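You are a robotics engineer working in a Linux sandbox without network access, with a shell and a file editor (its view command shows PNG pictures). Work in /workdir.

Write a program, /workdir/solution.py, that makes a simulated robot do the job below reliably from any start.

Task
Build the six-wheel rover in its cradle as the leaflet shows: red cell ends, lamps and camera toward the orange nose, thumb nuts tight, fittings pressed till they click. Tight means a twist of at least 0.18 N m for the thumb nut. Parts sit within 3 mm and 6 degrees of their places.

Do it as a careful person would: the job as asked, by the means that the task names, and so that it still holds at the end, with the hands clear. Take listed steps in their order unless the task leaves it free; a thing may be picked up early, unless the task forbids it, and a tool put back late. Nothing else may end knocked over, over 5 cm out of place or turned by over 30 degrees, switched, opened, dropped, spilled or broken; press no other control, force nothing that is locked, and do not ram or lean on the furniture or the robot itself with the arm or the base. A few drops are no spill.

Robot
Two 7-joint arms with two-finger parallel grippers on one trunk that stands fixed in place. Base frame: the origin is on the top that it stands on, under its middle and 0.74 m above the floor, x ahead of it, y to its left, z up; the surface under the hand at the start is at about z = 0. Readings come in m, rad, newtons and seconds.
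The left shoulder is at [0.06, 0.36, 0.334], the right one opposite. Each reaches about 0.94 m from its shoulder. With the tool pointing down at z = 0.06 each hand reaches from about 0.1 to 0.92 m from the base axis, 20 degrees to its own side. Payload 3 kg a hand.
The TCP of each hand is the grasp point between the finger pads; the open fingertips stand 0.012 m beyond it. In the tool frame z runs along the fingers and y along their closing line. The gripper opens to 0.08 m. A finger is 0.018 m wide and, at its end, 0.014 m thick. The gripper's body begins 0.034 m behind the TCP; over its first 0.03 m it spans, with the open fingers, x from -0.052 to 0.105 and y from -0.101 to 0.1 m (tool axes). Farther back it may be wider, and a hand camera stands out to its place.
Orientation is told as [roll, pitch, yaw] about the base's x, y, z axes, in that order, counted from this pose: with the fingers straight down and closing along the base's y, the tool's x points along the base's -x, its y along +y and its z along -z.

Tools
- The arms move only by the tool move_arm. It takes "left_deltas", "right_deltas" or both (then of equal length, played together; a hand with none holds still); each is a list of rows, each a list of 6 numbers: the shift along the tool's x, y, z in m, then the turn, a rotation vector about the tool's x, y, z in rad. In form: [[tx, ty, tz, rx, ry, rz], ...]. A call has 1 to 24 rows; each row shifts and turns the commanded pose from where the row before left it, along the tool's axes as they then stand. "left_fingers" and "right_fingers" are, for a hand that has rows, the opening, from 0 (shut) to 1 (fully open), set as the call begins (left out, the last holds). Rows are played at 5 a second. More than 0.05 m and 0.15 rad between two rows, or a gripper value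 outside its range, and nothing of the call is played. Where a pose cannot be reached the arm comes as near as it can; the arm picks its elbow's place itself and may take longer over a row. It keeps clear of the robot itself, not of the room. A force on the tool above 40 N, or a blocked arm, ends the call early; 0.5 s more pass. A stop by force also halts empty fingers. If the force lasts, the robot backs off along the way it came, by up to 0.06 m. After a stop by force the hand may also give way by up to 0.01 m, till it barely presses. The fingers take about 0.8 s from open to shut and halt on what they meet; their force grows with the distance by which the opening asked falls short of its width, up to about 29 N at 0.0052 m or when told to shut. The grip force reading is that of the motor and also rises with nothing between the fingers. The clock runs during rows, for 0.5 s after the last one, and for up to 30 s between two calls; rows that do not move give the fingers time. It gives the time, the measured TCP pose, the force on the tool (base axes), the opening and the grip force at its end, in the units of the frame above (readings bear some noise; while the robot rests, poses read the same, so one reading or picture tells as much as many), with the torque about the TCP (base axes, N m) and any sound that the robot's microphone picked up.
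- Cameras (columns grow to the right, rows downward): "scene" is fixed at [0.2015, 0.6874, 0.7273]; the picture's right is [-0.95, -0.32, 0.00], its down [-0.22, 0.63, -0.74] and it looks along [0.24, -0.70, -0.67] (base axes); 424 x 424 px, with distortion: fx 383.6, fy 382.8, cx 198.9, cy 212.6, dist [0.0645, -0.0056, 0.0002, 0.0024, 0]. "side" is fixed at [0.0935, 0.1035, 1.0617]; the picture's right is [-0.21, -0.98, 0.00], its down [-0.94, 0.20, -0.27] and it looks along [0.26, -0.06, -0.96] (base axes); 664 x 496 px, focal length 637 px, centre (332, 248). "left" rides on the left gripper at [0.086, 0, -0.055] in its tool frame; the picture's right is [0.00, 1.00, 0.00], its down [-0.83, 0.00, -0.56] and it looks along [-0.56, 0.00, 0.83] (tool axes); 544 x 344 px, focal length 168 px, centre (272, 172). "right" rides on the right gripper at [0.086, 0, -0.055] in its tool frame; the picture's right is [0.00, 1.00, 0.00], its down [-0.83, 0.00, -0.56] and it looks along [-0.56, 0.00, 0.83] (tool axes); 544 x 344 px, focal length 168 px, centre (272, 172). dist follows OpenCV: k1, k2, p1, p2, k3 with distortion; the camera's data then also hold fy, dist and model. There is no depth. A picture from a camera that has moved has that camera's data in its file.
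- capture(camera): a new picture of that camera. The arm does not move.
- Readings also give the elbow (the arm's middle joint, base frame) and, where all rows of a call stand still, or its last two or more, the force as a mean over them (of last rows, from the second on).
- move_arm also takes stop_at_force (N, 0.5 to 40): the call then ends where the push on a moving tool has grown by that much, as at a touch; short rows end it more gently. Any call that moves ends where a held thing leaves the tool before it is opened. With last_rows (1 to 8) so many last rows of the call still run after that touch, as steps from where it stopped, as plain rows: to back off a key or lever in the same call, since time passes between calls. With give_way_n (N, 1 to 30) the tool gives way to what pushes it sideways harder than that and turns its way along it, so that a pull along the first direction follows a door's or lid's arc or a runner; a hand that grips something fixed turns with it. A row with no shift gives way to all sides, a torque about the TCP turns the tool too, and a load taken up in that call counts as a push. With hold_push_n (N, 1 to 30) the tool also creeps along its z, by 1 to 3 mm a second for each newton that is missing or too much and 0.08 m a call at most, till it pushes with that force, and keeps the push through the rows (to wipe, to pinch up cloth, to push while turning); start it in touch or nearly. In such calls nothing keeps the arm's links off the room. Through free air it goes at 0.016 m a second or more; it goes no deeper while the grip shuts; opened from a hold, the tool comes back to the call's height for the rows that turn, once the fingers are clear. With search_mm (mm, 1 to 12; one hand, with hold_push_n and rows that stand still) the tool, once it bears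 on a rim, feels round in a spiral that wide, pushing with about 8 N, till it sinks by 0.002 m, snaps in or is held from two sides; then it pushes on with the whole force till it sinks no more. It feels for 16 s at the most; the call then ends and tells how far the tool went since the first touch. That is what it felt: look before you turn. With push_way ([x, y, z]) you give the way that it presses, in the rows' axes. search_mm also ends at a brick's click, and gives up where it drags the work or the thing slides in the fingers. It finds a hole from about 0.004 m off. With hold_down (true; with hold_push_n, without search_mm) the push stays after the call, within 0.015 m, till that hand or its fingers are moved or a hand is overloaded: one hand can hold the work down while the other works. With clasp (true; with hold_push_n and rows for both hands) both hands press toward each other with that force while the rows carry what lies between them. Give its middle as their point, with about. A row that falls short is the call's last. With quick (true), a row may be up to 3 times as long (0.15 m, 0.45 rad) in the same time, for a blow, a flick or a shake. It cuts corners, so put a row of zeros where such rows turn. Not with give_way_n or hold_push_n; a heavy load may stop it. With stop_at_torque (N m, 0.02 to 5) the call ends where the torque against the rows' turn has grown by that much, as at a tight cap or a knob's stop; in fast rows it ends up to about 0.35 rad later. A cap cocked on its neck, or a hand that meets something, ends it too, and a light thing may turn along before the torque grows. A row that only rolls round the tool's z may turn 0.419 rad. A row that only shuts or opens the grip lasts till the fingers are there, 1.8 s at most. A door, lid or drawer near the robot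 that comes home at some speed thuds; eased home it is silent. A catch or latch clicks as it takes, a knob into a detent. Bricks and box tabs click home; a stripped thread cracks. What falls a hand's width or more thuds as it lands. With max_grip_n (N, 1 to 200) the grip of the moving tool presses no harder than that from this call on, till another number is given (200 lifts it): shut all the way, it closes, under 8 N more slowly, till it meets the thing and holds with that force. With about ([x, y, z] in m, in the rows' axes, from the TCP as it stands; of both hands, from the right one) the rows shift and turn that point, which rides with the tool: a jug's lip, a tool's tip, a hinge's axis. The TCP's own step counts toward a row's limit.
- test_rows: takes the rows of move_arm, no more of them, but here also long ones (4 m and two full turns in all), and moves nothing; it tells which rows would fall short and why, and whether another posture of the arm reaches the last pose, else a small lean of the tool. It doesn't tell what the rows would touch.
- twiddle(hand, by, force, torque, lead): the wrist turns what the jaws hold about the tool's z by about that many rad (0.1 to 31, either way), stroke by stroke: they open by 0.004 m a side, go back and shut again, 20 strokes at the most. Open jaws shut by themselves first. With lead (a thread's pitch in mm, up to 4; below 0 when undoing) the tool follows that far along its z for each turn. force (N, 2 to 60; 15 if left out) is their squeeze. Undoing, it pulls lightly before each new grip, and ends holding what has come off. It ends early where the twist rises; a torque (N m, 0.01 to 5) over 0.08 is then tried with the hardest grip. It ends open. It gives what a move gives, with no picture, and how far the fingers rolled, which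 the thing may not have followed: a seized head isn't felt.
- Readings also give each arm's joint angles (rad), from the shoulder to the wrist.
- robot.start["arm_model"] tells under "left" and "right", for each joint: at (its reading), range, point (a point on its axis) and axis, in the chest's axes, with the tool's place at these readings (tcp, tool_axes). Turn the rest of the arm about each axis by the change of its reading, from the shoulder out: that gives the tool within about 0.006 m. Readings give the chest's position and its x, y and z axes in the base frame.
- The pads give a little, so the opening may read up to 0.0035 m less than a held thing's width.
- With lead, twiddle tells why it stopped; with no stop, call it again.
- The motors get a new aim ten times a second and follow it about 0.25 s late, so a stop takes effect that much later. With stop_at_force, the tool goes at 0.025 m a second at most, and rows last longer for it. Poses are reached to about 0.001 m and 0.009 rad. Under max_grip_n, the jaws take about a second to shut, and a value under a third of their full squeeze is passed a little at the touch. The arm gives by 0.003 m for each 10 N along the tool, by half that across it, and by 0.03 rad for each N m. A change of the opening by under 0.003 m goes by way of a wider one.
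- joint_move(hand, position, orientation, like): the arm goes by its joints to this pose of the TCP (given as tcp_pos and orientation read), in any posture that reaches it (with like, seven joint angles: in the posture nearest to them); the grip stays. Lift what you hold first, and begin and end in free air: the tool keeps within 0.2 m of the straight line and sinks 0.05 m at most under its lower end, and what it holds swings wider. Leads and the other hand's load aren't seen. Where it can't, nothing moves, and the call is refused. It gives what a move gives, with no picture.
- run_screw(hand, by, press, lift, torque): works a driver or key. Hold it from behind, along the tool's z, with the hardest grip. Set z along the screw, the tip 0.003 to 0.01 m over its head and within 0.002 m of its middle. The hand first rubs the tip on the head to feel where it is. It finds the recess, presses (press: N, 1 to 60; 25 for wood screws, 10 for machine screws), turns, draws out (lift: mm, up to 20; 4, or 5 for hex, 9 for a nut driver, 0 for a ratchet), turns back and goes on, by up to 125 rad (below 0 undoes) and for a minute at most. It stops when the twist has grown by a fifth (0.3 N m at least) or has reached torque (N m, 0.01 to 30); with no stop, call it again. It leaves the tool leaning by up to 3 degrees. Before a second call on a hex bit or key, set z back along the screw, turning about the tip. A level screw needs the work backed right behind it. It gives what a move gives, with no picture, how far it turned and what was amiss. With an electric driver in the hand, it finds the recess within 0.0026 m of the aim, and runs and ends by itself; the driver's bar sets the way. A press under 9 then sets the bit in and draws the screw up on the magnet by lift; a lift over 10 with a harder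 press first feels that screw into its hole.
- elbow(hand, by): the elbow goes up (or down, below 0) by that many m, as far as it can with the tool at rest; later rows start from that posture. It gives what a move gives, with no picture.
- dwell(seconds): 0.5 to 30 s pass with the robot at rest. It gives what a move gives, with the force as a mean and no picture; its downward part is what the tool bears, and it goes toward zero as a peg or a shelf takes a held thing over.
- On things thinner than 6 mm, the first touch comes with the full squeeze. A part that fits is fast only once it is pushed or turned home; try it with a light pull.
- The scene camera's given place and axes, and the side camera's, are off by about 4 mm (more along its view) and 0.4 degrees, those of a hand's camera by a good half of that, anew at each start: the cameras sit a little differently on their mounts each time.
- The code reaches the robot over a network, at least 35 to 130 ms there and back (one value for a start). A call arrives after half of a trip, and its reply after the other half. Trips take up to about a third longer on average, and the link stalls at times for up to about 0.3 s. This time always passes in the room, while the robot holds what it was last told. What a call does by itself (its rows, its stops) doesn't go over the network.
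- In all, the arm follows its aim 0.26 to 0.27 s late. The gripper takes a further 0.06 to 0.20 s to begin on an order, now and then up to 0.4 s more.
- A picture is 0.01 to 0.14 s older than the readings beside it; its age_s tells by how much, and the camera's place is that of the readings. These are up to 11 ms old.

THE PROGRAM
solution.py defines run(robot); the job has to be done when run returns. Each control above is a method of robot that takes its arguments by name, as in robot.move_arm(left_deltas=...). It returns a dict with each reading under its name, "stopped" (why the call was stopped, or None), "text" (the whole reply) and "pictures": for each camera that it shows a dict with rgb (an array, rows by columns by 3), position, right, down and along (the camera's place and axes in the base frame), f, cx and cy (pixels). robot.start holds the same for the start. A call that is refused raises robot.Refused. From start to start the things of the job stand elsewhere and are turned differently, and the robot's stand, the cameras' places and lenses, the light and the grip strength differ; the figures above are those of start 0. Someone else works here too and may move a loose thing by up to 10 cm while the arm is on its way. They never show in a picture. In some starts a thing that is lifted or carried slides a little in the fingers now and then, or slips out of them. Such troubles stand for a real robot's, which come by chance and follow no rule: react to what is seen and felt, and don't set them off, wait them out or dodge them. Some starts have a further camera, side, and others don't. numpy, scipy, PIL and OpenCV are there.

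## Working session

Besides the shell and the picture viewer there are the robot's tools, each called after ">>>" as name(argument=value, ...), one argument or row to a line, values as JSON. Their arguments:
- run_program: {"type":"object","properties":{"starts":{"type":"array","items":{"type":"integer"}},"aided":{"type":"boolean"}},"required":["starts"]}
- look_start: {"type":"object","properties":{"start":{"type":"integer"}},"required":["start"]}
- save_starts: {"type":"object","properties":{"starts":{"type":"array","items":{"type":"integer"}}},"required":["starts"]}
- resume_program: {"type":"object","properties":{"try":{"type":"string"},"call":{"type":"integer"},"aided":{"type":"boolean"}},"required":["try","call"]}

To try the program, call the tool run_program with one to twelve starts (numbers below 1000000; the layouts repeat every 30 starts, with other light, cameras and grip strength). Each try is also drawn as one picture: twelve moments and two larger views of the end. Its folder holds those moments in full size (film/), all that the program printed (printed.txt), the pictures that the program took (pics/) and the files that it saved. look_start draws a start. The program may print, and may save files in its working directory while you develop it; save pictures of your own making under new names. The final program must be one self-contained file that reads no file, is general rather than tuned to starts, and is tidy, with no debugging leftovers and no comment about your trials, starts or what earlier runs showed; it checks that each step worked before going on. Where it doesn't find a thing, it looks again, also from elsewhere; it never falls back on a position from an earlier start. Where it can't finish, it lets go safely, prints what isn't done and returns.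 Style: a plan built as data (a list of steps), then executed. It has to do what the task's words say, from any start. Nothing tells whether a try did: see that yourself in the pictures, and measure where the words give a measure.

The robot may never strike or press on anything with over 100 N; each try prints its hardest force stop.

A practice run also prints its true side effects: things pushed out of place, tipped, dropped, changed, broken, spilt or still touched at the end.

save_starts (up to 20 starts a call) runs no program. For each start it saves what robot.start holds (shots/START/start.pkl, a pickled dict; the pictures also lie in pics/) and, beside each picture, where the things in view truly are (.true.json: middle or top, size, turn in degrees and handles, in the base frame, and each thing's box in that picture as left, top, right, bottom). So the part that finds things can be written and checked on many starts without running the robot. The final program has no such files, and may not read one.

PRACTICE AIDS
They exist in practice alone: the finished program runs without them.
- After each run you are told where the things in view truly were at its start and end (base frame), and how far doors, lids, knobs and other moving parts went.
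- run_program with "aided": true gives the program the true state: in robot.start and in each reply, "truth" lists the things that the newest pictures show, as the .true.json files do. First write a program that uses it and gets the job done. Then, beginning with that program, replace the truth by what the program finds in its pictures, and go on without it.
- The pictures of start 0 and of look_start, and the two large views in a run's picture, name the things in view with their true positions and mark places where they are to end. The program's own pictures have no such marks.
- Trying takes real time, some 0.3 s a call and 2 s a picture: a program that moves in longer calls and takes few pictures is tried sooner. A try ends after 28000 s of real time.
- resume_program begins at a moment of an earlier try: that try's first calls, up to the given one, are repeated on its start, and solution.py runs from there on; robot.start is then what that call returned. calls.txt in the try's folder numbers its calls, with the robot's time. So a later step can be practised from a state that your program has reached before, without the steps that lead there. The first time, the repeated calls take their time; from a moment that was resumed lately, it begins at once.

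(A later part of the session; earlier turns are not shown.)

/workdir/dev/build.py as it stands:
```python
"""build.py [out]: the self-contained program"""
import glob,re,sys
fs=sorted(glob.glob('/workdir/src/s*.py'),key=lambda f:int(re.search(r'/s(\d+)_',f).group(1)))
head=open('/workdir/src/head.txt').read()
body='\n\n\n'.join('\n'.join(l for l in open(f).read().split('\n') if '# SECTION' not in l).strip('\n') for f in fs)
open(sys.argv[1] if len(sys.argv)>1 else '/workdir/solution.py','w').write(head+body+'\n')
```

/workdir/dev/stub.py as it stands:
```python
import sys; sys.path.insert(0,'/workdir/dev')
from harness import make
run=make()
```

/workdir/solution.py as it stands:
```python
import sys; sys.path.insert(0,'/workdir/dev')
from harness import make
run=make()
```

```bash
cd /workdir; cat src/s7_kinds.py; cat src/s9_scene.py
```

```text
from s6_motion import *  # SECTION

# ======================================================================================
# The parts, and the leaflet's steps.
# ======================================================================================

# How each colour shows beside a mat of (120, 120, 120), and how much its brightness, strength and hue vary.
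PALETTE = {
    'grey': ((120, 120, 120), 0.19, 0.028, 0.013),
    'table': ((198, 165, 121), 0.18, 0.04, 0.013),
    'wood': ((198, 160, 109), 0.25, 0.06, 0.015),
    'teal': ((62, 96, 98), 0.27, 0.11, 0.025),
    'orange': ((197, 102, 62), 0.35, 0.15, 0.035),
    'cream': ((225, 208, 178), 0.27, 0.027, 0.012),
    'white': ((198, 191, 181), 0.28, 0.035, 0.012),
    'black': ((45, 44, 43), 0.36, 0.06, 0.025),
    'blue': ((62, 96, 148), 0.28, 0.12, 0.03),
    'navy': ((68, 74, 104), 0.3, 0.12, 0.025),
    'yellow': ((179, 134, 53), 0.4, 0.18, 0.035),
    'red': ((190, 63, 57), 0.3, 0.2, 0.04),
    'green': ((95, 147, 75), 0.3, 0.1, 0.045),
    'mint': ((104, 117, 107), 0.33, 0.035, 0.04),
}
COLOURS = list(PALETTE)
DIRECTIONS = sphere_points(200)
CUBE_TURNS = Rotation.create_group('O').as_matrix()


def colour_numbers(solids):
    """Each solid's place in the palette; the one after the last stands for any colour."""
    return np.array([COLOURS.index(s.colour) if s.colour in PALETTE else len(COLOURS) for s in solids], np.uint8)


def up_to_z(up):
    """A rotation that turns this direction of a thing straight up."""
    return frame(up, Y if abs(unit(up)[1]) < 0.9 else X).T


def turns_about(point, rotations):
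    return pose(point - rotations @ point, rotations)


@dataclass
class Pinch:
    """A way to hold a part: the line along which the fingers close, through each of some points."""
    axis: np.ndarray
    points: list
    cost: float = 0.0
    fitting_cost: float = 0.0   # what comes on top if the part is to be pushed home in this hold


@dataclass(eq=False)
class Kind:
    name: str
    solids: list
    rests: list                 # what may point up when it lies on a table; the usual way first
    pinches: list
    symmetry: tuple = (Z, 1)    # it is the same after any of so many turns about this axis
    fastening: str = 'click'
    rarity: float = 0.05        # how much better the pictures have to match before it is taken to have tumbled
    axle: np.ndarray = None     # a point on the line along y about which most of it is round
    balance: tuple = None       # its centre of mass, if that is not its middle
    bearing: int = None         # only so many of its solids are hard; the others, its lenses, yield

    def __post_init__(self):
        self.shape, self.core, self.rests = Shape(self.solids), Shape(self.solids[:self.bearing]), unit(self.rests)
        self.cloud = self.core.cloud(4)
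        self.middle = (self.cloud.min(0) + self.cloud.max(0)).round(1) / 2
        self.radius = np.linalg.norm(self.cloud - self.middle, axis=1).max()
        outermost = self.cloud[np.unique((self.cloud @ DIRECTIONS.T).argmax(0))]
        self.feet = np.r_[outermost, self.cloud[::np.clip(len(self.cloud) // 120, 1, 5)]]
        self.balance = self.middle if self.balance is None else np.array(self.balance, float)
        axis, count = self.symmetry
        self.turns = turns_about(self.middle, rot(np.arange(count)[:, None] * axis * 2 * np.pi / count))
        self.look_alikes = turns_about(self.middle, CUBE_TURNS)
        if self.axle is not None:
            self.look_alikes = np.r_[self.look_alikes, turns_about(self.axle, rot(np.arange(1, 16)[:, None] * Y * np.pi / 8))]

    def samples(self):
        """Points on its surface, their colours, and the area that each shows in each of DIRECTIONS."""
        points, normals, areas, owners = self.shape.surface(1.5 + self.radius / 50)
        pick = np.searchsorted(np.cumsum(areas), (np.arange(260) + 0.5) / 260 * areas.sum())
        points, normals = points[pick], normals[pick]
        shown = (DIRECTIONS @ normals.T).clip(0) * areas.sum() / 260
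        for row, direction in zip(shown, DIRECTIONS):
            row *= self.shape.cast(points + 0.3 * normals, np.tile(direction, (260, 1)))[1] < 0
        return points.astype(np.float32), colour_numbers(self.solids)[owners[pick]], shown.astype(np.float32)

    def shares(self):
        """How much of it shows in each colour."""
        _, colours, shown = self.samples
        areas = np.bincount(colours, shown[DIRECTIONS @ self.rests[0] > -0.2].sum(0), len(COLOURS) + 1)[:-1]
        return areas / areas.sum()

    def marker(self):
        """The middle of what shows in a colour of its own."""
        points, colours, _ = self.samples
        return points[colours < len(COLOURS)].mean(0)

    def flips(self):
        """Turns after which it has much the same outline, though it is not the same."""
        found = [pose()]
        for turn in turns_about(self.balance, CUBE_TURNS):
            alike = np.mean(self.shape.depth_inside(apply(turn, self.samples[0])) > -2) > 0.87
            if alike and all(self.apart(other, turn)[1] > 0.5 for other in found):
                found.append(turn)
        return found[1:]

    def oddness(self, poses):
        return self.rarity * (poses[..., 2, :3] @ self.rests[0] < 0.75)

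    def apart(self, a, b):
        """Distance of the middles, and the least angle, between two poses of it."""
        axis, count = self.symmetry
        shift = np.linalg.norm(a[:3, :3] @ self.middle + a[:3, 3] - b[:3, :3] @ self.middle - b[:3, 3])
        if count > 2:
            return shift, np.arccos(np.clip((a[:3, :3] @ axis) @ (b[:3, :3] @ axis), -1, 1))
        return shift, gap(a @ self.turns, b)[1].min()


@dataclass(eq=False)
class Part(Body):
    kind: Kind = None
    fast: bool = False      # it has clicked, been tightened or been set down in its seat
    step: 'Step' = None     # by which it has been built in

    @property
    def middle(self):
        return apply(self.place, self.kind.middle)


def wheel_kind(colour):
    rolls = np.arange(8) * np.pi / 4
    upright = np.c_[np.sin(rolls), np.zeros(8), np.cos(rolls)]
    leaning = [(0, 0.497, 0.868), (0, 0.47, -0.883), (0.932, 0.363, 0), (-0.932, 0.363, 0)]
    tread = [(28 * x, 26, 11.3 + 28 * z) for x, _, z in upright]
    pinches = [Pinch(X, [(0, 0, 14), (0, -6, 14), (0, -11, 14), (0, 4, 14)]), Pinch(Y, tread, 0.1, 0.3), Pinch(Z, [(0, -2, 12), (10, -2, 12), (-10, -2, 12)], 0.1, np.inf)]
    pinches += [Pinch(axis, [(0, 26, 11.3)], 0.25, 0.4) for axis in upright[:4]]
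    return Kind(f'{colour} wheel', wheel_solids(colour), [*upright, *leaning, -Y, Y], pinches, rarity=0, axle=11.3 * Z, balance=(0, 24, 11.3))


SIDES = [Z, X, -X, -Z, Y, -Y]
CELL = Kind('cell', cell_solids(), [Z], [Pinch(Y, [(0, 0, 9), (6, 0, 9), (-6, 0, 9)]), Pinch(Y, [(20, 0, 9), (-20, 0, 9)], 0.3, np.inf),
                                         Pinch(X, [(0, 0, 9), (0, 0, 13)], 0.4, np.inf)], (X, 24), rarity=0)
BLUE_WHEEL, YELLOW_WHEEL = wheel_kind('blue'), wheel_kind('yellow')
BUMPER = Kind('bumper', bumper_solids(), SIDES[:4], [Pinch(X, [(0, 0, 9), (0, 0, 13)]), Pinch(Y, [(0, 0, 9), (0, 0, 13)], 0.05),
                                                     Pinch(X, [(0, 17, 9), (0, -17, 9), (0, 17, 13), (0, -17, 13)], 0.2, np.inf),
                                                     Pinch(Y, [(4, 0, 12), (-4, 0, 12), (4, 0, 4), (-4, 0, 4)], 0.3, np.inf),
                                                     Pinch(Z, [(0, 0, 8)], 0.2, np.inf)], (Z, 2))
LAMP_BAR = Kind('lamp bar', lamp_solids(), SIDES[:4], [Pinch(Y, [(0, 0, 10), (0, 0, 14)]), Pinch(X, [(0, 0, 10), (0, 8.5, 10), (0, -8.5, 10)], 0.3),
                                                       Pinch(Y, [(4, 0, 13), (-4, 0, 13)], 0.3, np.inf), Pinch(Z, [(0, 0, 9)], 0.2, np.inf)], bearing=1)
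DECK = Kind('deck', deck_solids(), [Z], [Pinch(Y, [(0, 0, 18)]), Pinch(X, [(0, 0, 18)], 0.1)], fastening='set', balance=(0, 0, 6))
NUT = Kind('thumb nut', nut_solids(), [Z, X, -Z], [Pinch(Y, [(0, 0, 9), (0, 0, 11.3), (0, 0, 6.5)])], (Z, 24), fastening='screw', balance=(0, 0, 8))
CANISTER = Kind('canister', canister_solids(), [Z, X, -Z], [Pinch(Y, [(0, 0, 25), (0, 0, 17)])], (Z, 24), fastening='set')
PANEL = Kind('solar panel', panel_solids(), [Z, -Z], [Pinch(Y, [(0, 0, 16.5)]), Pinch(Y, [(22, 0, 16.5), (-22, 0, 16.5)], 0.3, np.inf),
                                                      Pinch(X, [(0, 0, 16.5)], 0.6)], (Z, 2))
MAST = Kind('mast', mast_solids(), [Z, X, -X, Y, -Y], [Pinch(axis, [(0, 0, 68), (0, 0, 55), (0, 0, 35)]) for axis in (X, Y)], (Z, 2))
WHIP = Kind('whip', whip_solids(), [Z, X], [Pinch(Y, [(0, 0, 11)]), Pinch(Y, [(0, 0, 60)], 0.3, 0.3)], (Z, 24), balance=(0, 0, 15))
DISH = Kind('dish', dish_solids(), [Z, (0.946, 0, 0.326), (0.42, 0, -0.91)], [Pinch(Y, [(0, 0, 33)]), Pinch(Y, [(0, 0, 11)], 0.1)], (Z, 24))
CAMERA = Kind('camera', camera_solids(), SIDES, [Pinch(Y, [(0, 0, 12)]), Pinch(X, [(0, 0, 12)], 0.3),
                                                 Pinch(Z, [(0, 0, 11)], 0.2, np.inf)], bearing=1)

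# The box's contents, in the order in which they are looked for: large and plain things first.
CONTENTS = ([DECK] + [BLUE_WHEEL] * 3 + [YELLOW_WHEEL] * 3 + [CELL] * 2
            + [PANEL, CAMERA, NUT, NUT, DISH, LAMP_BAR, MAST, BUMPER, CANISTER, WHIP])


@dataclass(eq=False)
class Step:
    """A part of this kind goes to its seat on the chassis, or on a part that is built in before it."""
    leaflet: int
    kind: Kind
    at: tuple
    on: Kind = None
    turn: float = 0.0

    @property
    def seat(self):
        return pose(self.at, rot(Z * self.turn * DEG))

    def __str__(self):
        return f'step {self.leaflet}, {self.kind.name} at x = {self.at[0]:.0f} mm'


PLAN = [
    Step(2, CELL, (40, 0, PLATE_TOP + 4)),
    Step(2, CELL, (-40, 0, PLATE_TOP + 4)),
    *(Step(3, BLUE_WHEEL, (x, 36, PLATE_TOP)) for x in (70, -70, 0)),
    *(Step(4, YELLOW_WHEEL, (x, -36, PLATE_TOP), turn=180) for x in (70, -70, 0)),
    Step(5, BUMPER, (-128, 0, BLOCK_TOP)),
    Step(5, LAMP_BAR, (128, 0, BLOCK_TOP)),
    Step(6, DECK, (0, 0, DECK_FOOT)),
    Step(7, NUT, (96, 0, 4), on=DECK),
    Step(7, NUT, (-96, 0, 4), on=DECK),
    Step(8, CANISTER, (60, -27, 4), on=DECK),
    Step(8, PANEL, (0, 0, 25.7), on=DECK),
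    Step(9, DISH, (-64, 29.5, 4), on=DECK),
    Step(9, WHIP, (-64, -30, 4), on=DECK),
    Step(9, MAST, (62, 28, 4), on=DECK),
    Step(10, CAMERA, (0, 0, 81), on=MAST),
]
from s8_finding import *  # SECTION

# ======================================================================================
# What is where.
# ======================================================================================

WORK_AREA, WHOLE_TABLE = ((-460, -300), (460, 340)), ((-560, -380), (560, 400))
ACCEPTABLE, SURE_LEAD = 0.3, 12     # merit of a guess, and its lead
SURVEY_POINTS = np.array([(110, -170, 10), (350, -130, 10), (350, 60, 10), (320, 225, 10), (130, 130, 10)], float)


class Scene:
    """All that is known to be on the table."""

    def __init__(self, hands):
        self.hands, self.parts, self.missing = hands, [], list(CONTENTS)
        self.doubted = {}   # missing parts that something unknown may only have hidden, and the pictures that belied them
        self.furniture = Body(Shape(ground_solids() + furniture_solids() + cradle_solids()), pose())
        self.chassis = Body(Shape(chassis_solids()), pose())
        self.robot_shape = Shape(robot_solids([hand.arm.points[0] for hand in hands]))
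        self.unseen = [Body(Shape([box('unseen', 470, 330, (0, 100))]), pose())]
        self.bare, self.rooms = Relief().with_bodies([self.furniture]), {}

    @property
    def robot(self):
        return Body(self.robot_shape, self.hands[0].base)

    def lying(self, *without):
        """The parts that are in no hand."""
        return [p for p in self.parts if p not in without and all(p is not hand.load for hand in self.hands)]

    def loose(self):
        return [p for p in self.lying() if not p.step]

    def room(self, *without, added=()):
        bodies = [self.chassis, *self.lying(*without), *self.unseen, *added]
        key = b''.join(body.place.tobytes() for body in bodies + [self.robot])
        room = self.rooms.pop(key, None) or Room(self.bare.with_bodies(bodies), [self.robot])
        self.rooms = dict(list(self.rooms.items())[-1:] + [(key, room)])
        return room

    def ground(self, without=None):
        return self.bare.with_bodies([self.chassis, *self.lying(without)]).grown(-1, 0)

    def sight(self, view, without=None):
        return Sight(view, [self.furniture, self.chassis, self.robot, *self.lying(without)])

    def cover(self, view, *without):
        """The inverse depth of all else in a picture."""
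        bodies = [body for body in (self.furniture, self.chassis, *self.lying()) if body not in without]
        if view.hand.load:
            bodies.append(Body(view.hand.load.shape, view.tool @ view.hand.held))
        return cv2.dilate(view.draw(bodies)[0], np.ones((3, 3), np.uint8))

    def rover(self):
        return [self.chassis] + [part for part in self.parts if part.step]

    def carrier(self, step):
        """The body that the step's part is to sit on."""
        return next((part for part in self.rover()[1:] if part.kind is step.on), self.chassis)

    def seat(self, step):
        return self.carrier(step).place @ step.seat

    def on_seat(self, step):
        """The loose parts that take up room of the step's seat."""
        seat = self.seat(step)
        return [part for part in self.loose() if np.linalg.norm((part.middle - seat[:3, 3])[:2]) < part.kind.radius + step.kind.radius + 20
                and Relief().with_bodies([part]).grown(2, 2).clearance(seat[None], step.kind.cloud)[0] < 0]

    def measure_rover(self, step, views):
        """Brings the rover's place up to date by the edges of what the step's part is to sit on."""
        bodies = [self.carrier(step)] + [part for part in self.rover()[1:] if part.step.on is step.on]
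        shape = Shape([solid for body in bodies for solid in moved(body.shape.solids, body.place)])
        belief = stiffness_at(self.seat(step), (1, 1, 0.15), (0.05, 0.05, 0.5))
        change, support = fit_edges(Body(shape, pose()), views, [self.cover(v, *bodies) for v in views], belief, (5, 3, 2, 1.5), 3)
        if support > 0.25:
            for body in self.rover():
                body.place = twist(untwist(change) * (1, 1, 0, 0, 0, 1)) @ body.place

    def height_in_seat(self, part, step, views, heights=(0,)):
        """How far the pictures show the part over the step's seat; infinite if it is not in line with that."""
        kind, seat, covers = part.kind, self.seat(step), [self.cover(view, part) for view in views]
        place, support = max((fit_edges(Body(kind.shape, shifted(seat, height * Z)), views, covers, stiffness(1, 2), (5, 4, 3, 2, 1.5))
                              for height in heights), key=lambda fit: fit[1])
        height = (apply(place, kind.middle) - apply(seat, kind.middle))[2]
        shift, turn = kind.apart(shifted(seat, height * Z), place)
        belied = any(self.sight(view, part).belies(Part(kind.shape, place, kind)) for view in views)
        return height if support > 0.3 and shift < 2.2 and turn < 5 * DEG and not belied else np.inf

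    def lose(self, part):
        self.parts.remove(part)
        self.missing = sorted(self.missing + [part.kind], key=CONTENTS.index)

    def find_missing(self, views, low, high):
        """Searches the pictures for all that is missing, between two corners."""
        sights, wanted = [self.sight(view) for view in views], list(self.missing)
        while wanted and sights:
            part = next((p for p, view in self.doubted.items() if p.kind is wanted[0] and not self.sight(view).belies(p)), None)
            if part is None:
                guess = Finder(sights, self.ground()).search(wanted[0], low, high, self.missing)
                if guess is None or guess.merit < ACCEPTABLE:
                    wanted = [kind for kind in wanted if kind is not wanted[0]]
                    continue
                same = [p for p in self.doubted if p.kind is guess.kind and p.kind.apart(p.place, guess.place) < (4,)]
                part = same[0] if same else Part(guess.kind.shape, guess.place, guess.kind)
                part.place = guess.place
            self.parts.append(part)
            self.missing.remove(part.kind)
            self.doubted = {p: view for p, view in self.doubted.items() if p is not part and p.kind in self.missing}
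            if part.kind in wanted:
                wanted.remove(part.kind)
            for sight in sights:
                sight.add([part])


def cradle_in(view, shape):
    """The pose at which the shape best matches a picture from high above, and how well it does (-1 to 1)."""
    def grid(xs, ys, z):
        return np.stack(np.meshgrid(np.arange(*xs, 3.0), np.arange(*ys, 3.0), [z]), -1)[:, :, 0]

    above, field = grid((-165, 166), (-69, 70), 500), grid((-540, 541), (-540, 541), 30)
    solids = shape.cast(above.reshape(-1, 3), np.tile(-Z, (above[..., 0].size, 1)))[1]
    hues = np.array([[1, -1, 0], [0, 0.6, -0.6], [0, 0.1, 0]], np.float32).T
    tones = np.log([rgb for rgb, *_ in PALETTE.values()] + [PALETTE['grey'][0]]).astype(np.float32) @ hues
    template = cv2.blur(tones[colour_numbers(shape.solids)[solids]].reshape(above.shape), (3, 3))
    logs = np.log(view.rgb + np.float32(12)) @ hues
    logs[~view.free] = plain = np.median(logs[view.free], 0)

    def match(yaw):
        pixels = view.project(field @ rot(Z * yaw * DEG).T)[0].astype(np.float32)
        flat = cv2.remap(logs, pixels[..., 0], pixels[..., 1], cv2.INTER_LINEAR, borderValue=plain.tolist())
        flat += np.random.default_rng(0).normal(0, 0.02, flat.shape).astype(np.float32)
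        _, likeness, _, (u, v) = cv2.minMaxLoc(cv2.matchTemplate(flat, template, cv2.TM_CCOEFF_NORMED))
        return likeness, yaw, (field[v, u] - above[0, 0]) * (1, 1, 0)

    _, yaw, _ = max(map(match, range(0, 360, 6)), key=lambda found: found[0])
    likeness, yaw, origin = max(map(match, yaw + np.arange(-4, 5)), key=lambda found: found[0])
    return pose(r=rot(Z * yaw * DEG)) @ pose(origin), likeness


class Lookout:
    """Takes the hands' cameras round and keeps the scene up to date."""

    def __init__(self, mover, scene):
        self.mover, self.scene, self.hands = mover, scene, scene.hands

    def empty_hands(self):
        return [hand for hand in self.hands if hand.load is None]

    def overview(self, hand, aside=50, ahead=400):
        side = np.sign(hand.arm.points[0, 1])
        self.mover.travel(hand, hand.base @ pose((ahead, aside * side, 300), rot(Y * 0.5) @ TOOL_DOWN))
        return hand.look()

    def find_cradle(self):
        """Makes the cradle the origin of the world."""
        shape = Shape(self.scene.furniture.shape.solids + self.scene.chassis.shape.solids)
        for hand, aside, ahead in ((hand, *at) for at in ((50, 400), (250, 450), (120, 480)) for hand in self.hands):
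            cradle, likeness = cradle_in(self.overview(hand, aside, ahead), shape)
            if likeness > 0.65:
                for each in self.hands:
                    each.base = inv(cradle) @ each.base
                return
        raise Trouble('the cradle with the chassis is not to be seen')

    def calibrate(self, hand):
        """Measures the camera's seat against the chassis, and returns the pictures taken for that."""
        end, views = np.sign(hand.base[0, :3] @ hand.arm.points[0]), [self.overview(hand)]
        tools = np.array([tool_pose((30 * end, 30, 140), 0, 43), tool_pose((20, 0, 135), -83, 6),
                          tool_pose((-40 * end, 20, 135), 0, -6), tool_pose((-20, 0, 135), 83, 6)])
        for tool, cost, joints in zip(tools, *self.mover.posture_cost(hand, self.scene.room(), tools)):
            with noting_trouble():
                if np.isfinite(cost):
                    self.mover.travel(hand, tool, joints)
                    views.append(hand.look())
                else:
                    views.append(self.mover.look_at(PLATE_TOP * Z, 200, [hand], seen_from=[v.eye for v in views], slant=30))
        if calibrate(hand, views, Shape(chassis_solids() + cradle_solids())) < 0.4:
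            raise Trouble(f'the {hand.name} camera does not show the chassis where it should')
        return views

    def sweep(self, hand, shift=(0, 0, 0), slant=0):
        """Pictures of the hand's half of the table."""
        end, views = np.sign(hand.base[0, :3] @ hand.arm.points[0]), []
        for point in (SURVEY_POINTS + shift) * (end, 1, 1):
            with noting_trouble():
                views.append(self.mover.look_at(point, 250, [hand], slant=slant))
        return views

    def survey(self):
        self.find_cradle()
        views = [view for hand in self.hands for view in self.calibrate(hand) + self.sweep(hand)]
        self.scene.find_missing(views, *WORK_AREA)
        if self.scene.missing:
            self.search_table(1)
        self.scene.unseen = []

    def search_table(self, rounds=3):
        """Looks all over the table, each time from elsewhere, till nothing is missing."""
        for shift, slant in (((-30, 40, 0), 20), ((50, -50, 0), 0), ((-90, -60, 0), 35))[:rounds]:
            views = []
            for hand in sorted(self.empty_hands(), key=lambda hand: hand in self.mover.parked):
                views += self.sweep(hand, shift, slant)
                self.review(views)
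                self.scene.find_missing(views, *WHOLE_TABLE)
                if not self.scene.missing:
                    return

    def review(self, views):
        """Takes the loose parts that the pictures belie for missing, and returns where they were."""
        sights = [self.scene.sight(view) for view in views]
        gone = {part: sight.view for part in self.scene.loose() for sight in sights if sight.belies(part)}
        for part in gone:
            self.scene.lose(part)
        self.scene.doubted.update(gone)
        return [part.middle for part in gone]

    def search_round(self, point):
        """Looks for what is missing near the point, and then all over the table."""
        views, point = [], point * (1, 1, 0) + 20 * Z
        for slant in (0, 30, 40, 40):
            with noting_trouble():
                views.append(self.mover.look_at(point, 250, self.empty_hands(), seen_from=[v.eye for v in views], slant=slant))
            if len(views) > 1:
                self.review(views[-2:])
                self.scene.find_missing(views, point[:2] - 170, point[:2] + 170)
            if not self.scene.missing:
                return
        self.search_table()

    def check_rover(self):
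        """Looks at the rover from three sides, and searches for the parts that have come off it."""
        views = []
        for _ in range(3):
            with noting_trouble():
                views.append(self.mover.look_at(70 * Z, 260, self.hands, seen_from=[v.eye for v in views], slant=40))
        sights = [self.scene.sight(view) for view in views]
        for part in self.scene.rover()[1:]:
            if sum(sight.belies(part) for sight in sights) > 1:
                self.scene.lose(part)
        if self.scene.missing:
            self.search_round(np.zeros(3))

    def close_look(self, part, earlier):
        """One more picture of the part from near by, from another side than the earlier ones."""
        slant = 40 if earlier else 15
        return self.mover.look_at(part.middle, 125 + 1.1 * part.kind.radius, self.empty_hands(), part, [v.eye for v in earlier], slant)

    def inspect(self, part):
        """Measures a loose part from near by, from as many sides as it takes.  Returns whether it is still there."""
        views, kind = [], part.kind
        for _ in range(5):
            views.append(self.close_look(part, views))
            gone = self.review(views[-1:])
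            if gone:
                self.search_round(np.mean(gone, 0))
            if part not in self.scene.parts:
                return False
            if len(views) > 1:
                finder = Finder([self.scene.sight(view, part) for view in views], self.scene.ground(part))
                poses = np.r_[[part.place], finder.rough(kind, apply(part.place, kind.marker), finder.sights)[0]]
                guess = finder.best_way_round(kind, poses, finder.sights)
                if guess.merit > ACCEPTABLE:
                    part.place = guess.place
                if guess.merit > CONVINCING - 0.05 * len(views) and guess.lead > SURE_LEAD:
                    break
        if guess.merit > ACCEPTABLE:
            return True
        self.scene.lose(part)
        self.search_round(part.middle)
        return False
```

```bash
cd /workdir; python dev/build.py && wc solution.py && python -c "import solution" && cp solution.py v/solution_a.py
```

```text
  2512  16166 134849 solution.py
```

>>> run_program(
  starts=[1],
)

```text
start 1: the program ran to its end; ended at 1406 s after 690 calls; force stops 0; side effects: none; picture: runs/036_start1/film.png
truly, at the start (base frame, m): rover deck middle [0.495, 0.05, 0.036], turned -90.0 degrees; sample canister middle [0.536, -0.186, 0.027], turned -176.0 degrees; green cell middle [0.27, 0.219, 0.019], turned -23.0 degrees; green cell middle [0.357, 0.234, 0.019], turned -121.0 degrees; yellow wheel unit middle [0.247, 0.123, 0.039], turned -177.0 degrees; yellow wheel unit middle [0.516, 0.212, 0.039], turned -98.0 degrees; yellow wheel unit middle [0.244, 0.377, 0.039], turned -101.0 degrees; blue wheel unit middle [0.264, -0.26, 0.039], turned 114.0 degrees; blue wheel unit middle [0.42, -0.271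, 0.039], turned 84.0 degrees; blue wheel unit middle [0.337, -0.297, 0.039], turned -90.0 degrees; headlamp bar middle [0.248, -0.041, 0.019], turned 0.0 degrees; rear bumper middle [0.454, 0.278, 0.018], turned -41.0 degrees; thumb nut middle [0.537, 0.301, 0.017], turned 114.0 degrees; thumb nut middle [0.475, 0.385, 0.017], turned -108.0 degrees; camera mast middle [0.5, -0.13, 0.055], turned -90.0 degrees; rover camera middle [0.513, -0.363, 0.011], turned 156.0 degrees
truly, at the end (base frame, m): rover deck middle [0.349, 0.049, 0.079], turned -90.0 degrees; sample canister middle [0.322, -0.011, 0.083], turned -177.0 degrees; green cell middle [0.35, 0.01, 0.049], turned -90.0 degrees; green cell middle [0.35, 0.09, 0.049], turned -90.0 degrees; yellow wheel unit middle [0.302, -0.02, 0.048], turned -90.0 degrees; yellow wheel unit middle [0.302, 0.12, 0.048], turned -90.0 degrees; yellow wheel unit middle [0.302, 0.05, 0.048], turned -90.0 degrees; blue wheel unit middle [0.397, 0.05, 0.048], turned -90.0 degrees; blue wheel unit middle [0.397, 0.12, 0.048], turned -90.0 degrees; blue wheel unit middle [0.397, -0.02, 0.048], turned -90.0 degrees; headlamp bar middle [0.35, -0.078, 0.057], turned -90.0 degrees; rear bumper middle [0.35, 0.178, 0.056], turned -90.0 degrees; thumb nut middle [0.35, 0.146, 0.074], turned 67.0 degrees; thumb nut middle [0.35, -0.046, 0.074], turned -161.0 degrees; camera mast middle [0.378, -0.012, 0.112], turned -90.0 degrees; rover camera middle [0.378, -0.012, 0.16], turned -89.0 degrees
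-70 mm.
Done: step 4, yellow wheel at x = 0 mm.
In step 5, bumper at x = -128 mm: the fingers did not get down to the bumper.
Done: step 5, bumper at x = -128 mm.
Done: step 5, lamp bar at x = 128 mm.
Done: step 6, deck at x = 0 mm.
Done: step 7, thumb nut at x = 96 mm.
Going on without that: the left hand did not arrive (stopped in row 2 (left hand): the arm was blocked (arm near the robot's body); the commanded pose is now the measured one)
Going on without that: the left hand did not arrive (left hand out of reach, approached as far as the arm can: row 2 (row 2: the arm would meet the robot's body; short by 0.016 m and 0.0 rad))
Going on without that: the left hand did not arrive (stopped in row 3 (left hand): the arm was blocked (arm near the robot's body); the commanded pose is now the measured one)
In step 7, thumb nut at x = -96 mm: no camera gets to look there.
Going on without that: the left hand did not arrive (stopped in row 3 (left hand): the arm was blocked (arm near the robot's body); the commanded pose is now the measured one)
Going on without that: the left hand did not arrive (left hand out of reach, approached as far as the arm can: row 3 (row 3: joint 4 at its end (1 is at the shoulder); short by 0.009 m and 0.0 rad))
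Going on without that: the left hand did not arrive (left hand out of reach, approached as far as the arm can: row 3 (row 3: joint 4 at its end (1 is at the shoulder); short by 0.008 m and 0.0 rad))
In step 7, thumb nut at x = -96 mm: no camera gets to look there.
Going on without that: the left hand did not arrive (left hand out of reach, approached as far as the arm can: row 3 (row 3: joint 4 at its end (1 is at the shoulder); short by 0.008 m and 0.0 rad))
Going on without that: the left hand did not arrive (left hand out of reach, approached as far as the arm can: row 3 (row 3: joint 4 at its end (1 is at the shoulder); short by 0.008 m and 0.0 rad))
Going on without that: the left hand did not arrive (left hand out of reach, approached as far as the arm can: row 3 (row 3: the arm would meet the robot's body; short by 0.01 m and 0.0 rad))
In step 7, thumb nut at x = -96 mm: no camera gets to look there.
In step 7, thumb nut at x = -96 mm: the thumb nut is not where it was.
Done: step 7, thumb nut at x = -96 mm.
Done: step 8, canister at x = 60 mm.
Done: step 8, solar panel at x = 0 mm.
Done: step 9, dish at x = -64 mm.
Done: step 9, whip at x = -64 mm.
Done: step 9, mast at x = 62 mm.
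Done: step 10, camera at x = 0 mm.
```

```bash
cd /workdir; cp dev/stub.py solution.py; head -c 1500 runs/036_start1/printed.txt; grep -n "blocked\|out of reach" runs/036_start1/calls.txt | cut -c1-260 | head -20; sed -n 1,3p runs/036_start1/calls.txt | cut -c1-400
```

```text
Done: step 2, cell at x = 40 mm.
Done: step 2, cell at x = -40 mm.
Done: step 3, blue wheel at x = 70 mm.
Done: step 3, blue wheel at x = -70 mm.
Done: step 3, blue wheel at x = 0 mm.
Done: step 4, yellow wheel at x = 70 mm.
Done: step 4, yellow wheel at x = -70 mm.
Done: step 4, yellow wheel at x = 0 mm.
In step 5, bumper at x = -128 mm: the fingers did not get down to the bumper.
Done: step 5, bumper at x = -128 mm.
Done: step 5, lamp bar at x = 128 mm.
Done: step 6, deck at x = 0 mm.
Done: step 7, thumb nut at x = 96 mm.
Going on without that: the left hand did not arrive (stopped in row 2 (left hand): the arm was blocked (arm near the robot's body); the commanded pose is now the measured one)
Going on without that: the left hand did not arrive (left hand out of reach, approached as far as the arm can: row 2 (row 2: the arm would meet the robot's body; short by 0.016 m and 0.0 rad))
Going on without that: the left hand did not arrive (stopped in row 3 (left hand): the arm was blocked (arm near the robot's body); the commanded pose is now the measured one)
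In step 7, thumb nut at x = -96 mm: no camera gets to look there.
Going on without that: the left hand did not arrive (stopped in row 3 (left hand): the arm was blocked (arm near the robot's body); the commanded pose is now the measured one)
Going on without that: the left hand did not arrive (left hand out of reach, approached as far as the arm can: row 3 (row 3: joint 4 at its end (1 is at the shoulder); short by 0.009 1 1.4 s move_arm
2 3.2 s move_arm
3 5.2 s joint_move
```

```bash
cd /workdir; cat src/s6_motion.py; cat src/s4_arm.py
```

```text
from s5_room import *  # SECTION

# ======================================================================================
# Getting about.
# ======================================================================================

SIGHT_LINE = unit([0, -0.2, 1])     # in the camera's frame: well clear of the fingers
CAREFUL_STEP, GUARD = 20.0, 8.0     # near things: a row's length, and the force that ends a move
DETOURS = np.array(list(itertools.product((0, 80, -80, 160), (0, 110), (20, 80, 180))))    # ahead, to the arm's own side, up
PARKED = np.array([0, -1.1, 0, 2.3, 0, 1.9, 0])     # the hand is high up, and the shoulder shows the table its narrow side
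HAND_BALLS = np.array([(0, 0, -63, 52), (0, 77, -57, 26), (0, -77, -57, 26), (90, 0, -70, 18), (0, 40, 6, 10), (0, -40, 6, 10),
                       (0, 0, -140, 52), (0, 0, -230, 58)])     # middles in the tool frame, and radii


def tool_pose(p, yaw=0.0, pitch=0.0):
    """A tool that points down with its camera toward the robot, then pitched and turned by so many degrees."""
    return pose(p, rot(Z * (90 + yaw) * DEG) @ rot(Y * pitch * DEG) @ TOOL_DOWN)


def to_segment(points, a, b):
    along = ((points - a) @ (b - a) / np.sum((b - a) ** 2)).clip(0, 1)
    return np.linalg.norm(points - a - along[..., None] * (b - a), axis=-1)


class Mover:
    """Takes the hands through the free air, one at a time while the other waits aside."""

    def __init__(self, robot, hands, scene):
        self.robot, self.hands, self.scene = robot, hands, scene
        self.parked = set()
        self.barred, self.misses = [], []   # poses that a hand did not get to, and those at which it got no hold

    def park(self, hand):
        if hand not in self.parked:
            self.travel(hand, hand.base @ hand.arm.forward(PARKED[None])[2][0], PARKED, alone=False)
            self.parked.add(hand)

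    def travel(self, hand, goal, joints=None, alone=True):
        """Takes the hand to the goal, over all that stands between."""
        if alone:
            for other in self.hands:
                if other is not hand:
                    self.park(other)
        self.parked.discard(hand)
        try:
            self.cross_over(hand, goal, hand.reach(goal[None])[0][0] if joints is None else joints)
        except Trouble:
            if not hand.slipped:
                self.barred.append((hand, goal))
            raise

    def cross_over(self, hand, goal, joints):
        def care(tool, relief):
            return {'stop_at_force': GUARD} if relief.clearance(tool[None], points)[0] < 0 else {'step': CAREFUL_STEP}

        room, points = self.scene.room(), hand.points()
        direct = (gap(hand.pose, goal)[0] < 130 and np.abs(joints - hand.joints).max() < 0.5
                  and room.easy.clearance(between(hand.pose, goal, np.linspace(0, 1, 14)), points).min() > 0)
        if not direct:
            start, end = (self.above(hand, t, max(0, 3 - room.aloft.clearance(t[None], points)[0])) for t in (hand.pose, goal))
            if gap(start, hand.pose)[0] > 2:
                self.glide(hand, [start], **care(hand.pose, room.easy))
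            self.swing(hand, self.route(hand, room, hand.joints, hand.reach(end[None], joints)[0][0]))
        if gap(hand.pose, goal)[0] > 4:
            self.glide(hand, [goal], **care(goal, room.wide))

    def glide(self, hand, waypoints, **options):
        """A move that has to arrive; if it does not, the hand goes back the way it came."""
        poses = hand.divided(waypoints, ROW_SHIFT)
        if not hand.move(waypoints, **options):
            trouble = Trouble(f'the {hand.name} hand did not arrive ({hand.stopped})')
            shifts, turns = gap(np.array(poses), hand.pose)
            if not hand.slipped:
                hand.move(poses[:max(1, np.argmin(shifts + 200 * turns))][::-1], stop_at_force=GUARD)
            raise trouble

    def swing(self, hand, postures):
        """Moves the joints evenly through the postures; if the robot will not, the tool takes the same way by rows."""
        stages = [postures[0]] + [stage for leg in itertools.pairwise(postures) for stage in self.stages(hand, *leg)]
        for k, joints in enumerate(stages[1:]):
            if not hand.swing(joints):
                path = np.concatenate([np.linspace(*leg, 7)[1:] for leg in itertools.pairwise(stages[k:])])
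                return self.glide(hand, hand.base @ hand.arm.forward(path)[2])
            if hand.stopped:
                raise Trouble(f'the {hand.name} hand was stopped ({hand.stopped})')

    def stages(self, hand, first, last):
        """Divides a move of the joints till the tool keeps near a straight line; else the robot picks a way of its own."""
        path = np.linspace(first, last, 15)
        points = hand.arm.forward(path)[2][:, :3, 3]
        off_line = points - np.linspace(points[0], points[-1], 15)
        if np.linalg.norm(off_line, axis=1).max() > 140 or (points[:, 2] < points[[0, -1], 2].min() - 35).any():
            return self.stages(hand, first, path[7]) + self.stages(hand, path[7], last)
        return [last]

    def route(self, hand, room, first, last):
        """Postures from the first to the last, between which neither the hand, its load nor the arm comes near anything."""
        def spares(path):
            over_things = room.aloft.clearance(hand.base @ hand.arm.forward(path)[2], points)
            return np.c_[over_things, room.limb_clearance(hand, path), self.spare_in_posture(hand, path) - 15]

        def is_free(a, b):
            spare = spares(np.linspace(a, b, 25))
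            return (spare > np.linspace(*spare[[0, -1]].clip(max=0), 25) - 6).all()

        points = hand.points()
        if is_free(first, last):
            return [first, last]
        seeds = np.repeat(np.linspace(first, last, 3), len(DETOURS), 0)
        detours = np.tile(DETOURS * (1, np.sign(hand.arm.points[0, 1]), 1), (3, 1))
        vias, reached = hand.arm.inverse(pose(detours) @ hand.arm.forward(seeds)[2], seeds)
        postures = np.r_[[first, last], vias[reached & (spares(vias).min(1) > 0)]]
        efforts = 0.6 + np.linalg.norm(postures[:, None] - postures, axis=2)
        queue, visited = [(0.0, 0.0, [0])], set()
        while queue:
            _, effort, way = heapq.heappop(queue)
            if way[-1] not in visited and (len(way) == 1 or is_free(*postures[way[-2:]])):
                if way[-1] == 1:
                    return postures[way]
                visited.add(way[-1])
                for k, more in enumerate(effort + efforts[way[-1]]):
                    heapq.heappush(queue, (more + efforts[k, 1] * (k != 1), more, way + [k]))
        raise Trouble(f'there is no free way for the {hand.name} hand')

    def posture_cost(self, hand, room, tools):
        """How awkward each pose is for the arm (infinite if it cannot take it), and the joint angles for it."""
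        cost, joints = np.full(len(tools), np.inf), np.zeros((len(tools), 7))
        local = inv(hand.base) @ tools
        stretch = np.linalg.norm(local[:, :3, 3] - WRIST_BEHIND * local[:, :3, 2] - hand.arm.points[0], axis=1)
        near = np.nonzero((stretch > 240) & (stretch < 810) & (self.spare_room(hand, local) > 0))[0]
        if len(near):
            joints[near], reached = hand.reach(tools[near])
            spares = np.array([hand.arm.room(joints[near]) / 0.35, self.spare_in_posture(hand, joints[near]) / 25,
                               room.limb_clearance(hand, joints[near]) / 25])
            cost[near] = np.where(reached & (spares.min(0) > 0), 0.8 * ((1 - spares).clip(0) ** 2).sum(0), np.inf)
        for barred_hand, barred in self.barred:
            if barred_hand is hand:
                shift, turn = gap(barred, tools)
                cost += 3 * np.exp(-(shift / 90) ** 2 - (turn / 0.4) ** 2)
        return np.where(cost < 5, cost, np.inf), joints

    def spare_room(self, hand, tools, arm_balls=()):
        """How much nearer the robot lets a hand, and balls on its arm, come to the arms' feet and columns, to the
        shoulder of the arm that waits and to the pole between them.  All in the robot's base frame."""
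        balls = np.concatenate([apply(tools, HAND_BALLS[:, :3]), *arm_balls], 1)
        radii, own = np.r_[HAND_BALLS[:, 3], [55] * len(arm_balls)], hand.arm.points[0]
        other, flat = own * (1, -1, 1), np.array([1, 1, 0])
        capsules = [(shoulder * flat + 62 * Z, shoulder * flat + 113 * Z, 111) for shoulder in (own, other)]
        capsules += [(own * flat, own, 90), (other * flat, other, 80), (other - 80 * Y, other + 80 * Y, 75), (35 * X, 340 * Z - 75 * X, 38)]
        return np.min([(to_segment(balls, a, b) - radius - radii).min(1) for a, b, radius in capsules], 0)

    def spare_in_posture(self, hand, joints):
        points, axes, tools = hand.arm.forward(joints)
        wrist = [points[:, 5:6] + 60 * side * axes[:, 5:6] for side in BOTH]
        forearm = [points[:, 3:4] + f * (points[:, 5:6] - points[:, 3:4]) for f in (0, 0.3, 0.55, 0.8)]
        return self.spare_room(hand, tools, wrist + forearm)

    def above(self, hand, tool, height):
        """The pose so much higher, and as much farther from the nearer foot as that takes."""
        local = inv(hand.base) @ tool
        foot = hand.arm.points[0] * (1, np.sign(local[1, 3] * hand.arm.points[0, 1]), 0)
        away = unit((local[:3, 3] - foot) * (1, 1, 0))
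        poses = shifted(local, np.r_[[0 * Z], height * Z + np.outer(np.arange(0, 1.2 * height + 1, 3), away)])
        spare = self.spare_room(hand, poses)
        return hand.base @ poses[1 + np.argmax(spare[1:].clip(max=min(spare[0], 15)))]

    def look_at(self, point, distance, hands, subject=None, seen_from=(), slant=0.0):
        """A picture of the point from about that distance and slant, from another side than those given."""
        for _ in range(3):
            hand, tool, joints = self.vantage(point, distance, hands, subject, seen_from, slant)
            with noting_trouble():
                self.travel(hand, tool, joints)
                return hand.look()
        raise Trouble('no camera gets to look there')

    def vantage(self, point, distance, hands, subject, seen_from, slant):
        ways = np.array([tool_pose((0, 0, 0), yaw, pitch) for yaw in range(0, 360, 30) for pitch in (-40, -20, 0, 23, 45)])
        options = []
        for hand in hands:
            room, cameras = self.scene.room(), ways @ hand.mount
            sights = np.tile(cameras[:, :3, :3] @ SIGHT_LINE, (2, 1))
            lengths = np.repeat([distance, 1.35 * distance], len(ways))
            tools = pose(point - lengths[:, None] * sights - np.tile(cameras[:, :3, 3], (2, 1))) @ np.tile(ways, (2, 1, 1))
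            cost, joints = self.posture_cost(hand, room, tools)
            cost[room.wide.clearance(tools, hand.points()) < 0] = np.inf
            on_the_way = point - np.linspace(12, distance, 40)[:, None, None] * sights
            cost += 1.5 * (on_the_way[..., 2] < self.scene.room(subject).tight.at(on_the_way)).any(0)
            cost += 0.4 * (lengths > distance) + 1.5 * (np.arccos(-sights[:, 2].clip(-1, 1)) - slant * DEG) ** 2
            cost += 0.12 * np.abs(joints - hand.joints).max(1) + 0.3 * (hand in self.parked)
            for eye in seen_from:
                cost += 1.5 * np.exp(-(np.linalg.norm(sights - unit(point - eye), axis=1) / 0.5) ** 2)
            options += [(c, hand, t, q) for c, t, q in zip(cost, tools, joints) if np.isfinite(c)]
        if not options:
            raise Trouble('no camera can be brought to look there')
        return min(options, key=lambda option: option[0])[1:]
from s3_vision import *  # SECTION

# ======================================================================================
# The arms.
# ======================================================================================

ROW_SHIFT, ROW_TURN, ROWS_PER_CALL = 48.0, 0.145, 24
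FULL_OPENING, WRIST_BEHIND = 80.0, 207.0
CAMERA_SEAT = 85.65, 0.0, -54.5
FINGER_POINTS = Shape(finger_solids(0)[:3]).cloud(3.5)
FINGER_POINTS, FINGER_SIDES = (np.r_[FINGER_POINTS, FINGER_POINTS * [1, -1, 1]], np.repeat([Y, -Y], len(FINGER_POINTS), 0))
PALM_POINTS = Shape(palm_solids()).cloud(8)
PALM_POINTS = PALM_POINTS[(PALM_POINTS[:, 2] > -85) | (np.abs(PALM_POINTS[:, 1]) > 95)]


def finger_points(inner, outer, every=1):
    """Points on all that the fingers sweep between two openings (numbers, or one pair for each pose)."""
    inner, outer = (np.asarray(opening, float)[..., None] for opening in (inner, outer))
    points = FINGER_POINTS[::every]
    return points + np.where(np.abs(points[:, 1]) < 0.5, inner, outer)[..., None] / 2 * FINGER_SIDES[::every]


class Trouble(Exception):
    """A step did not go as it should."""


SETBACKS = Trouble, ValueError, IndexError  # the last two arise where pictures show too little to reckon with


@contextlib.contextmanager
def noting_trouble():
    """For what the job can do without."""
    try:
        yield
    except SETBACKS as trouble:
        print('Going on without that:', trouble)


class Arm:
    """Kinematics of one arm in the robot's base frame, for many postures at once."""

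    def __init__(self, model, chest):
        self.at = np.array(model['at'])
        self.low, self.high = np.array(model['range']).T
        self.points, self.axes = apply(chest, 1000 * np.array(model['point'])), unit(model['axis']) @ chest[:3, :3].T
        self.tool = chest @ pose(1000 * np.array(model['tcp']), rot(rotvec(np.array(model['tool_axes']).T)))
        self.cross = np.array([np.cross(np.eye(3), a) for a in self.axes])

    def forward(self, joints):
        """A point on each joint's axis, the axes, and the tool's pose."""
        turn = (joints - self.at)[..., None, None]
        turns = np.eye(3) + np.sin(turn) * self.cross + (1 - np.cos(turn)) * (self.cross @ self.cross)
        r, t, points, axes = np.tile(np.eye(3), (len(joints), 1, 1)), 0, [], []
        for j in range(7):
            points.append(r @ self.points[j] + t)
            axes.append(r @ self.axes[j])
            r = r @ turns[:, j]
            t = points[-1] - r @ self.points[j]
        return np.stack(points, 1), np.stack(axes, 1), pose(t, r) @ self.tool

    def natural(self, tools):
        """Elbow-up postures to begin the search for these poses with."""
        wrist = tools[:, :3, 3] - WRIST_BEHIND * tools[:, :3, 2] - self.points[0]
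        bearing = np.arctan2(wrist[:, 1], wrist[:, 0])
        upright = rot(np.cross(tools[:, :3, 2], -Z) / np.sinc(np.arccos(-tools[:, 2, 2].clip(-0.99, 1)) / np.pi)[:, None]) @ tools[:, :3, :3]
        side, middle = self.axes[0, 2], (self.low[6] + self.high[6]) / 2
        joints = np.tile([0, -0.2, 0, 2.1, 0, 1.2, 0], (len(tools), 1))
        joints[:, 0] = side * bearing
        roll = side * (bearing - np.arctan2(-upright[:, 0, 1], upright[:, 1, 1]))
        joints[:, 6] = (roll - middle + np.pi) % (2 * np.pi) - np.pi + middle
        return joints.clip(self.low + 0.2, self.high - 0.2)

    def inverse(self, tools, joints=None, rounds=36):
        """Joint angles for the poses, and which of them are reached."""
        joints = self.natural(tools) if joints is None else np.array(np.broadcast_to(joints, (len(tools), 7)))
        low, high = self.low + 0.05, self.high - 0.05
        for k in range(rounds):
            points, axes, now = self.forward(joints)
            miss = np.c_[(tools - now)[:, :3, 3] / 1000, 0.3 * rotvec(tools[:, :3, :3] @ now[:, :3, :3].transpose(0, 2, 1))]
            jacobian = np.concatenate([np.cross(axes, now[:, None, :3, 3] - points) / 1000, 0.3 * axes], 2).transpose(0, 2, 1)
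            room = np.minimum(joints - low, high - joints)
            ease = (0.1 * np.sign(low + high - 2 * joints) * (1 - room / 0.3).clip(0, 1)
                    - joints * [0, 0, 0.15, 0, 0.045, 0, 0]) * (k < rounds - 8)
            free = jacobian * (room / 0.15).clip(0.02, 1)[:, None]
            push = np.linalg.solve(free @ jacobian.transpose(0, 2, 1) + 2e-4 * np.eye(6), miss[..., None] - jacobian @ ease[..., None])
            step = ease + (free.transpose(0, 2, 1) @ push)[..., 0]
            joints = (joints + step * np.minimum(1, 0.4 / np.abs(step).max(1).clip(1e-9))[:, None]).clip(low, high)
        return joints, np.linalg.norm(miss, axis=1) < 1e-3

    def room(self, joints):
        """How far the nearest joint is from the end of its range."""
        return np.minimum(joints - self.low, self.high - joints).min(-1)


class Hand:
    """One gripper with its arm and camera, moved in world coordinates."""

    def __init__(self, robot, name):
        start = robot.start
        self.robot, self.name = robot, name
        chest = pose(1000 * np.array(start['chest position']), np.array(start['chest axes']).T)
        self.arm = Arm(start['arm_model'][name], chest)
        self.base = pose()          # the robot's base frame in the world, as this arm reads it
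        self.mount_error = pose()   # how the camera sits, against how it is said to
        self.load = self.held = None    # the part in the fingers, and its pose in the tool frame
        self.width = 0.0                # of that part between the pads
        self.clicks, self.slipped = 0, False
        self.note(start)
        camera = camera_pose(start['pictures'][name])
        self.mount = pose(CAMERA_SEAT, (inv(self.reported) @ camera)[:3, :3])
        self.camera_bias = (camera - self.reported @ self.mount)[:3, 3]

    def note(self, reply):
        def reading(key):
            return np.array(reply[f'{self.name}_{key}'], float)

        self.reported = pose(1000 * reading('tcp_pos'), Rotation.from_euler('xyz', reading('orientation')).as_matrix() @ TOOL_DOWN)
        self.joints, self.opening = reading('joint angles'), 1000 * reading('opening')
        self.force = self.base[:3, :3] @ reading('ft_force')
        self.torque = self.base[:3, :3] @ reading('wrist_torque')
        self.text = reply['text']
        self.stopped = reply.get('stopped') or next((line for line in self.text.splitlines() if 'out of reach' in line), None)
        self.clicks += 'snap' in self.text or 'click' in self.text
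        self.slipped |= 'left the tool' in (self.stopped or '')

    def order(self, control, **options):
        try:
            self.note(control(**options))
        except self.robot.Refused as refusal:
            raise Trouble(f'the robot refused an order ({refusal})') from None

    @property
    def pose(self):
        return self.base @ self.reported

    def grips(self, width):
        """Whether the shut fingers have something of that width between them."""
        return not self.slipped and max(width - 5, 0.3 * width) < self.opening < width + 3

    def points(self, palm=True):
        """Points on the hand and on what it holds, in the tool frame."""
        load = [apply(self.held, self.load.shape.cloud(5))] if self.load else []
        return np.concatenate([finger_points(self.opening, self.opening)] + load + [PALM_POINTS] * palm)

    def look(self):
        return View(self, self.robot.capture(camera=self.name)['pictures'][self.name])

    def reach(self, tools, joints=None):
        return self.arm.inverse(inv(self.base) @ tools, joints)

    def divided(self, waypoints, step):
        """The poses, a row apart, on the way from the hand through the waypoints."""
        poses = [self.pose]
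        for goal in waypoints:
            shift, turn = gap(poses[-1], goal)
            n = int(np.ceil(max(shift / step, turn / ROW_TURN, 1e-6)))
            poses += list(between(poses[-1], goal, np.arange(1, n + 1) / n))
        return poses

    def move(self, waypoints=(), opening=None, still=0, step=ROW_SHIFT, **options):
        """Goes through the poses, then stands for so many rows.  Returns whether it neither was stopped nor fell short."""
        poses = self.divided(waypoints, step)
        poses = np.array(poses + poses[-1:] * still)
        rows = (untwist(inv(poses[:-1]) @ poses[1:]) / [1000, 1000, 1000, 1, 1, 1]).tolist()
        if opening is not None:
            options[f'{self.name}_fingers'] = float(np.clip(opening / FULL_OPENING, 0, 1))
        for k in range(0, len(rows), ROWS_PER_CALL):
            self.order(self.robot.move_arm, **{f'{self.name}_deltas': rows[k:k + ROWS_PER_CALL]}, **options)
            if self.stopped:
                return False
        return True

    def set_fingers(self, opening):
        self.move(opening=opening, still=1)
        self.slipped = False

    def push_down(self, force, **options):
        return self.move(still=5, hold_push_n=force, push_way=(-self.pose[2, :3]).tolist(), **options)

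    def twiddle(self, **options):
        self.order(self.robot.twiddle, hand=self.name, **options)

    def swing(self, joints):
        """Goes by the joints; for free air only.  Returns whether the robot took the order."""
        goal = self.arm.forward(joints[None])[2][0]
        try:
            self.order(self.robot.joint_move, hand=self.name, position=(goal[:3, 3] / 1000).tolist(), like=joints.tolist(),
                       orientation=Rotation.from_matrix(goal[:3, :3] @ TOOL_DOWN).as_euler('xyz').tolist())
        except Trouble:
            return False
        return True
```

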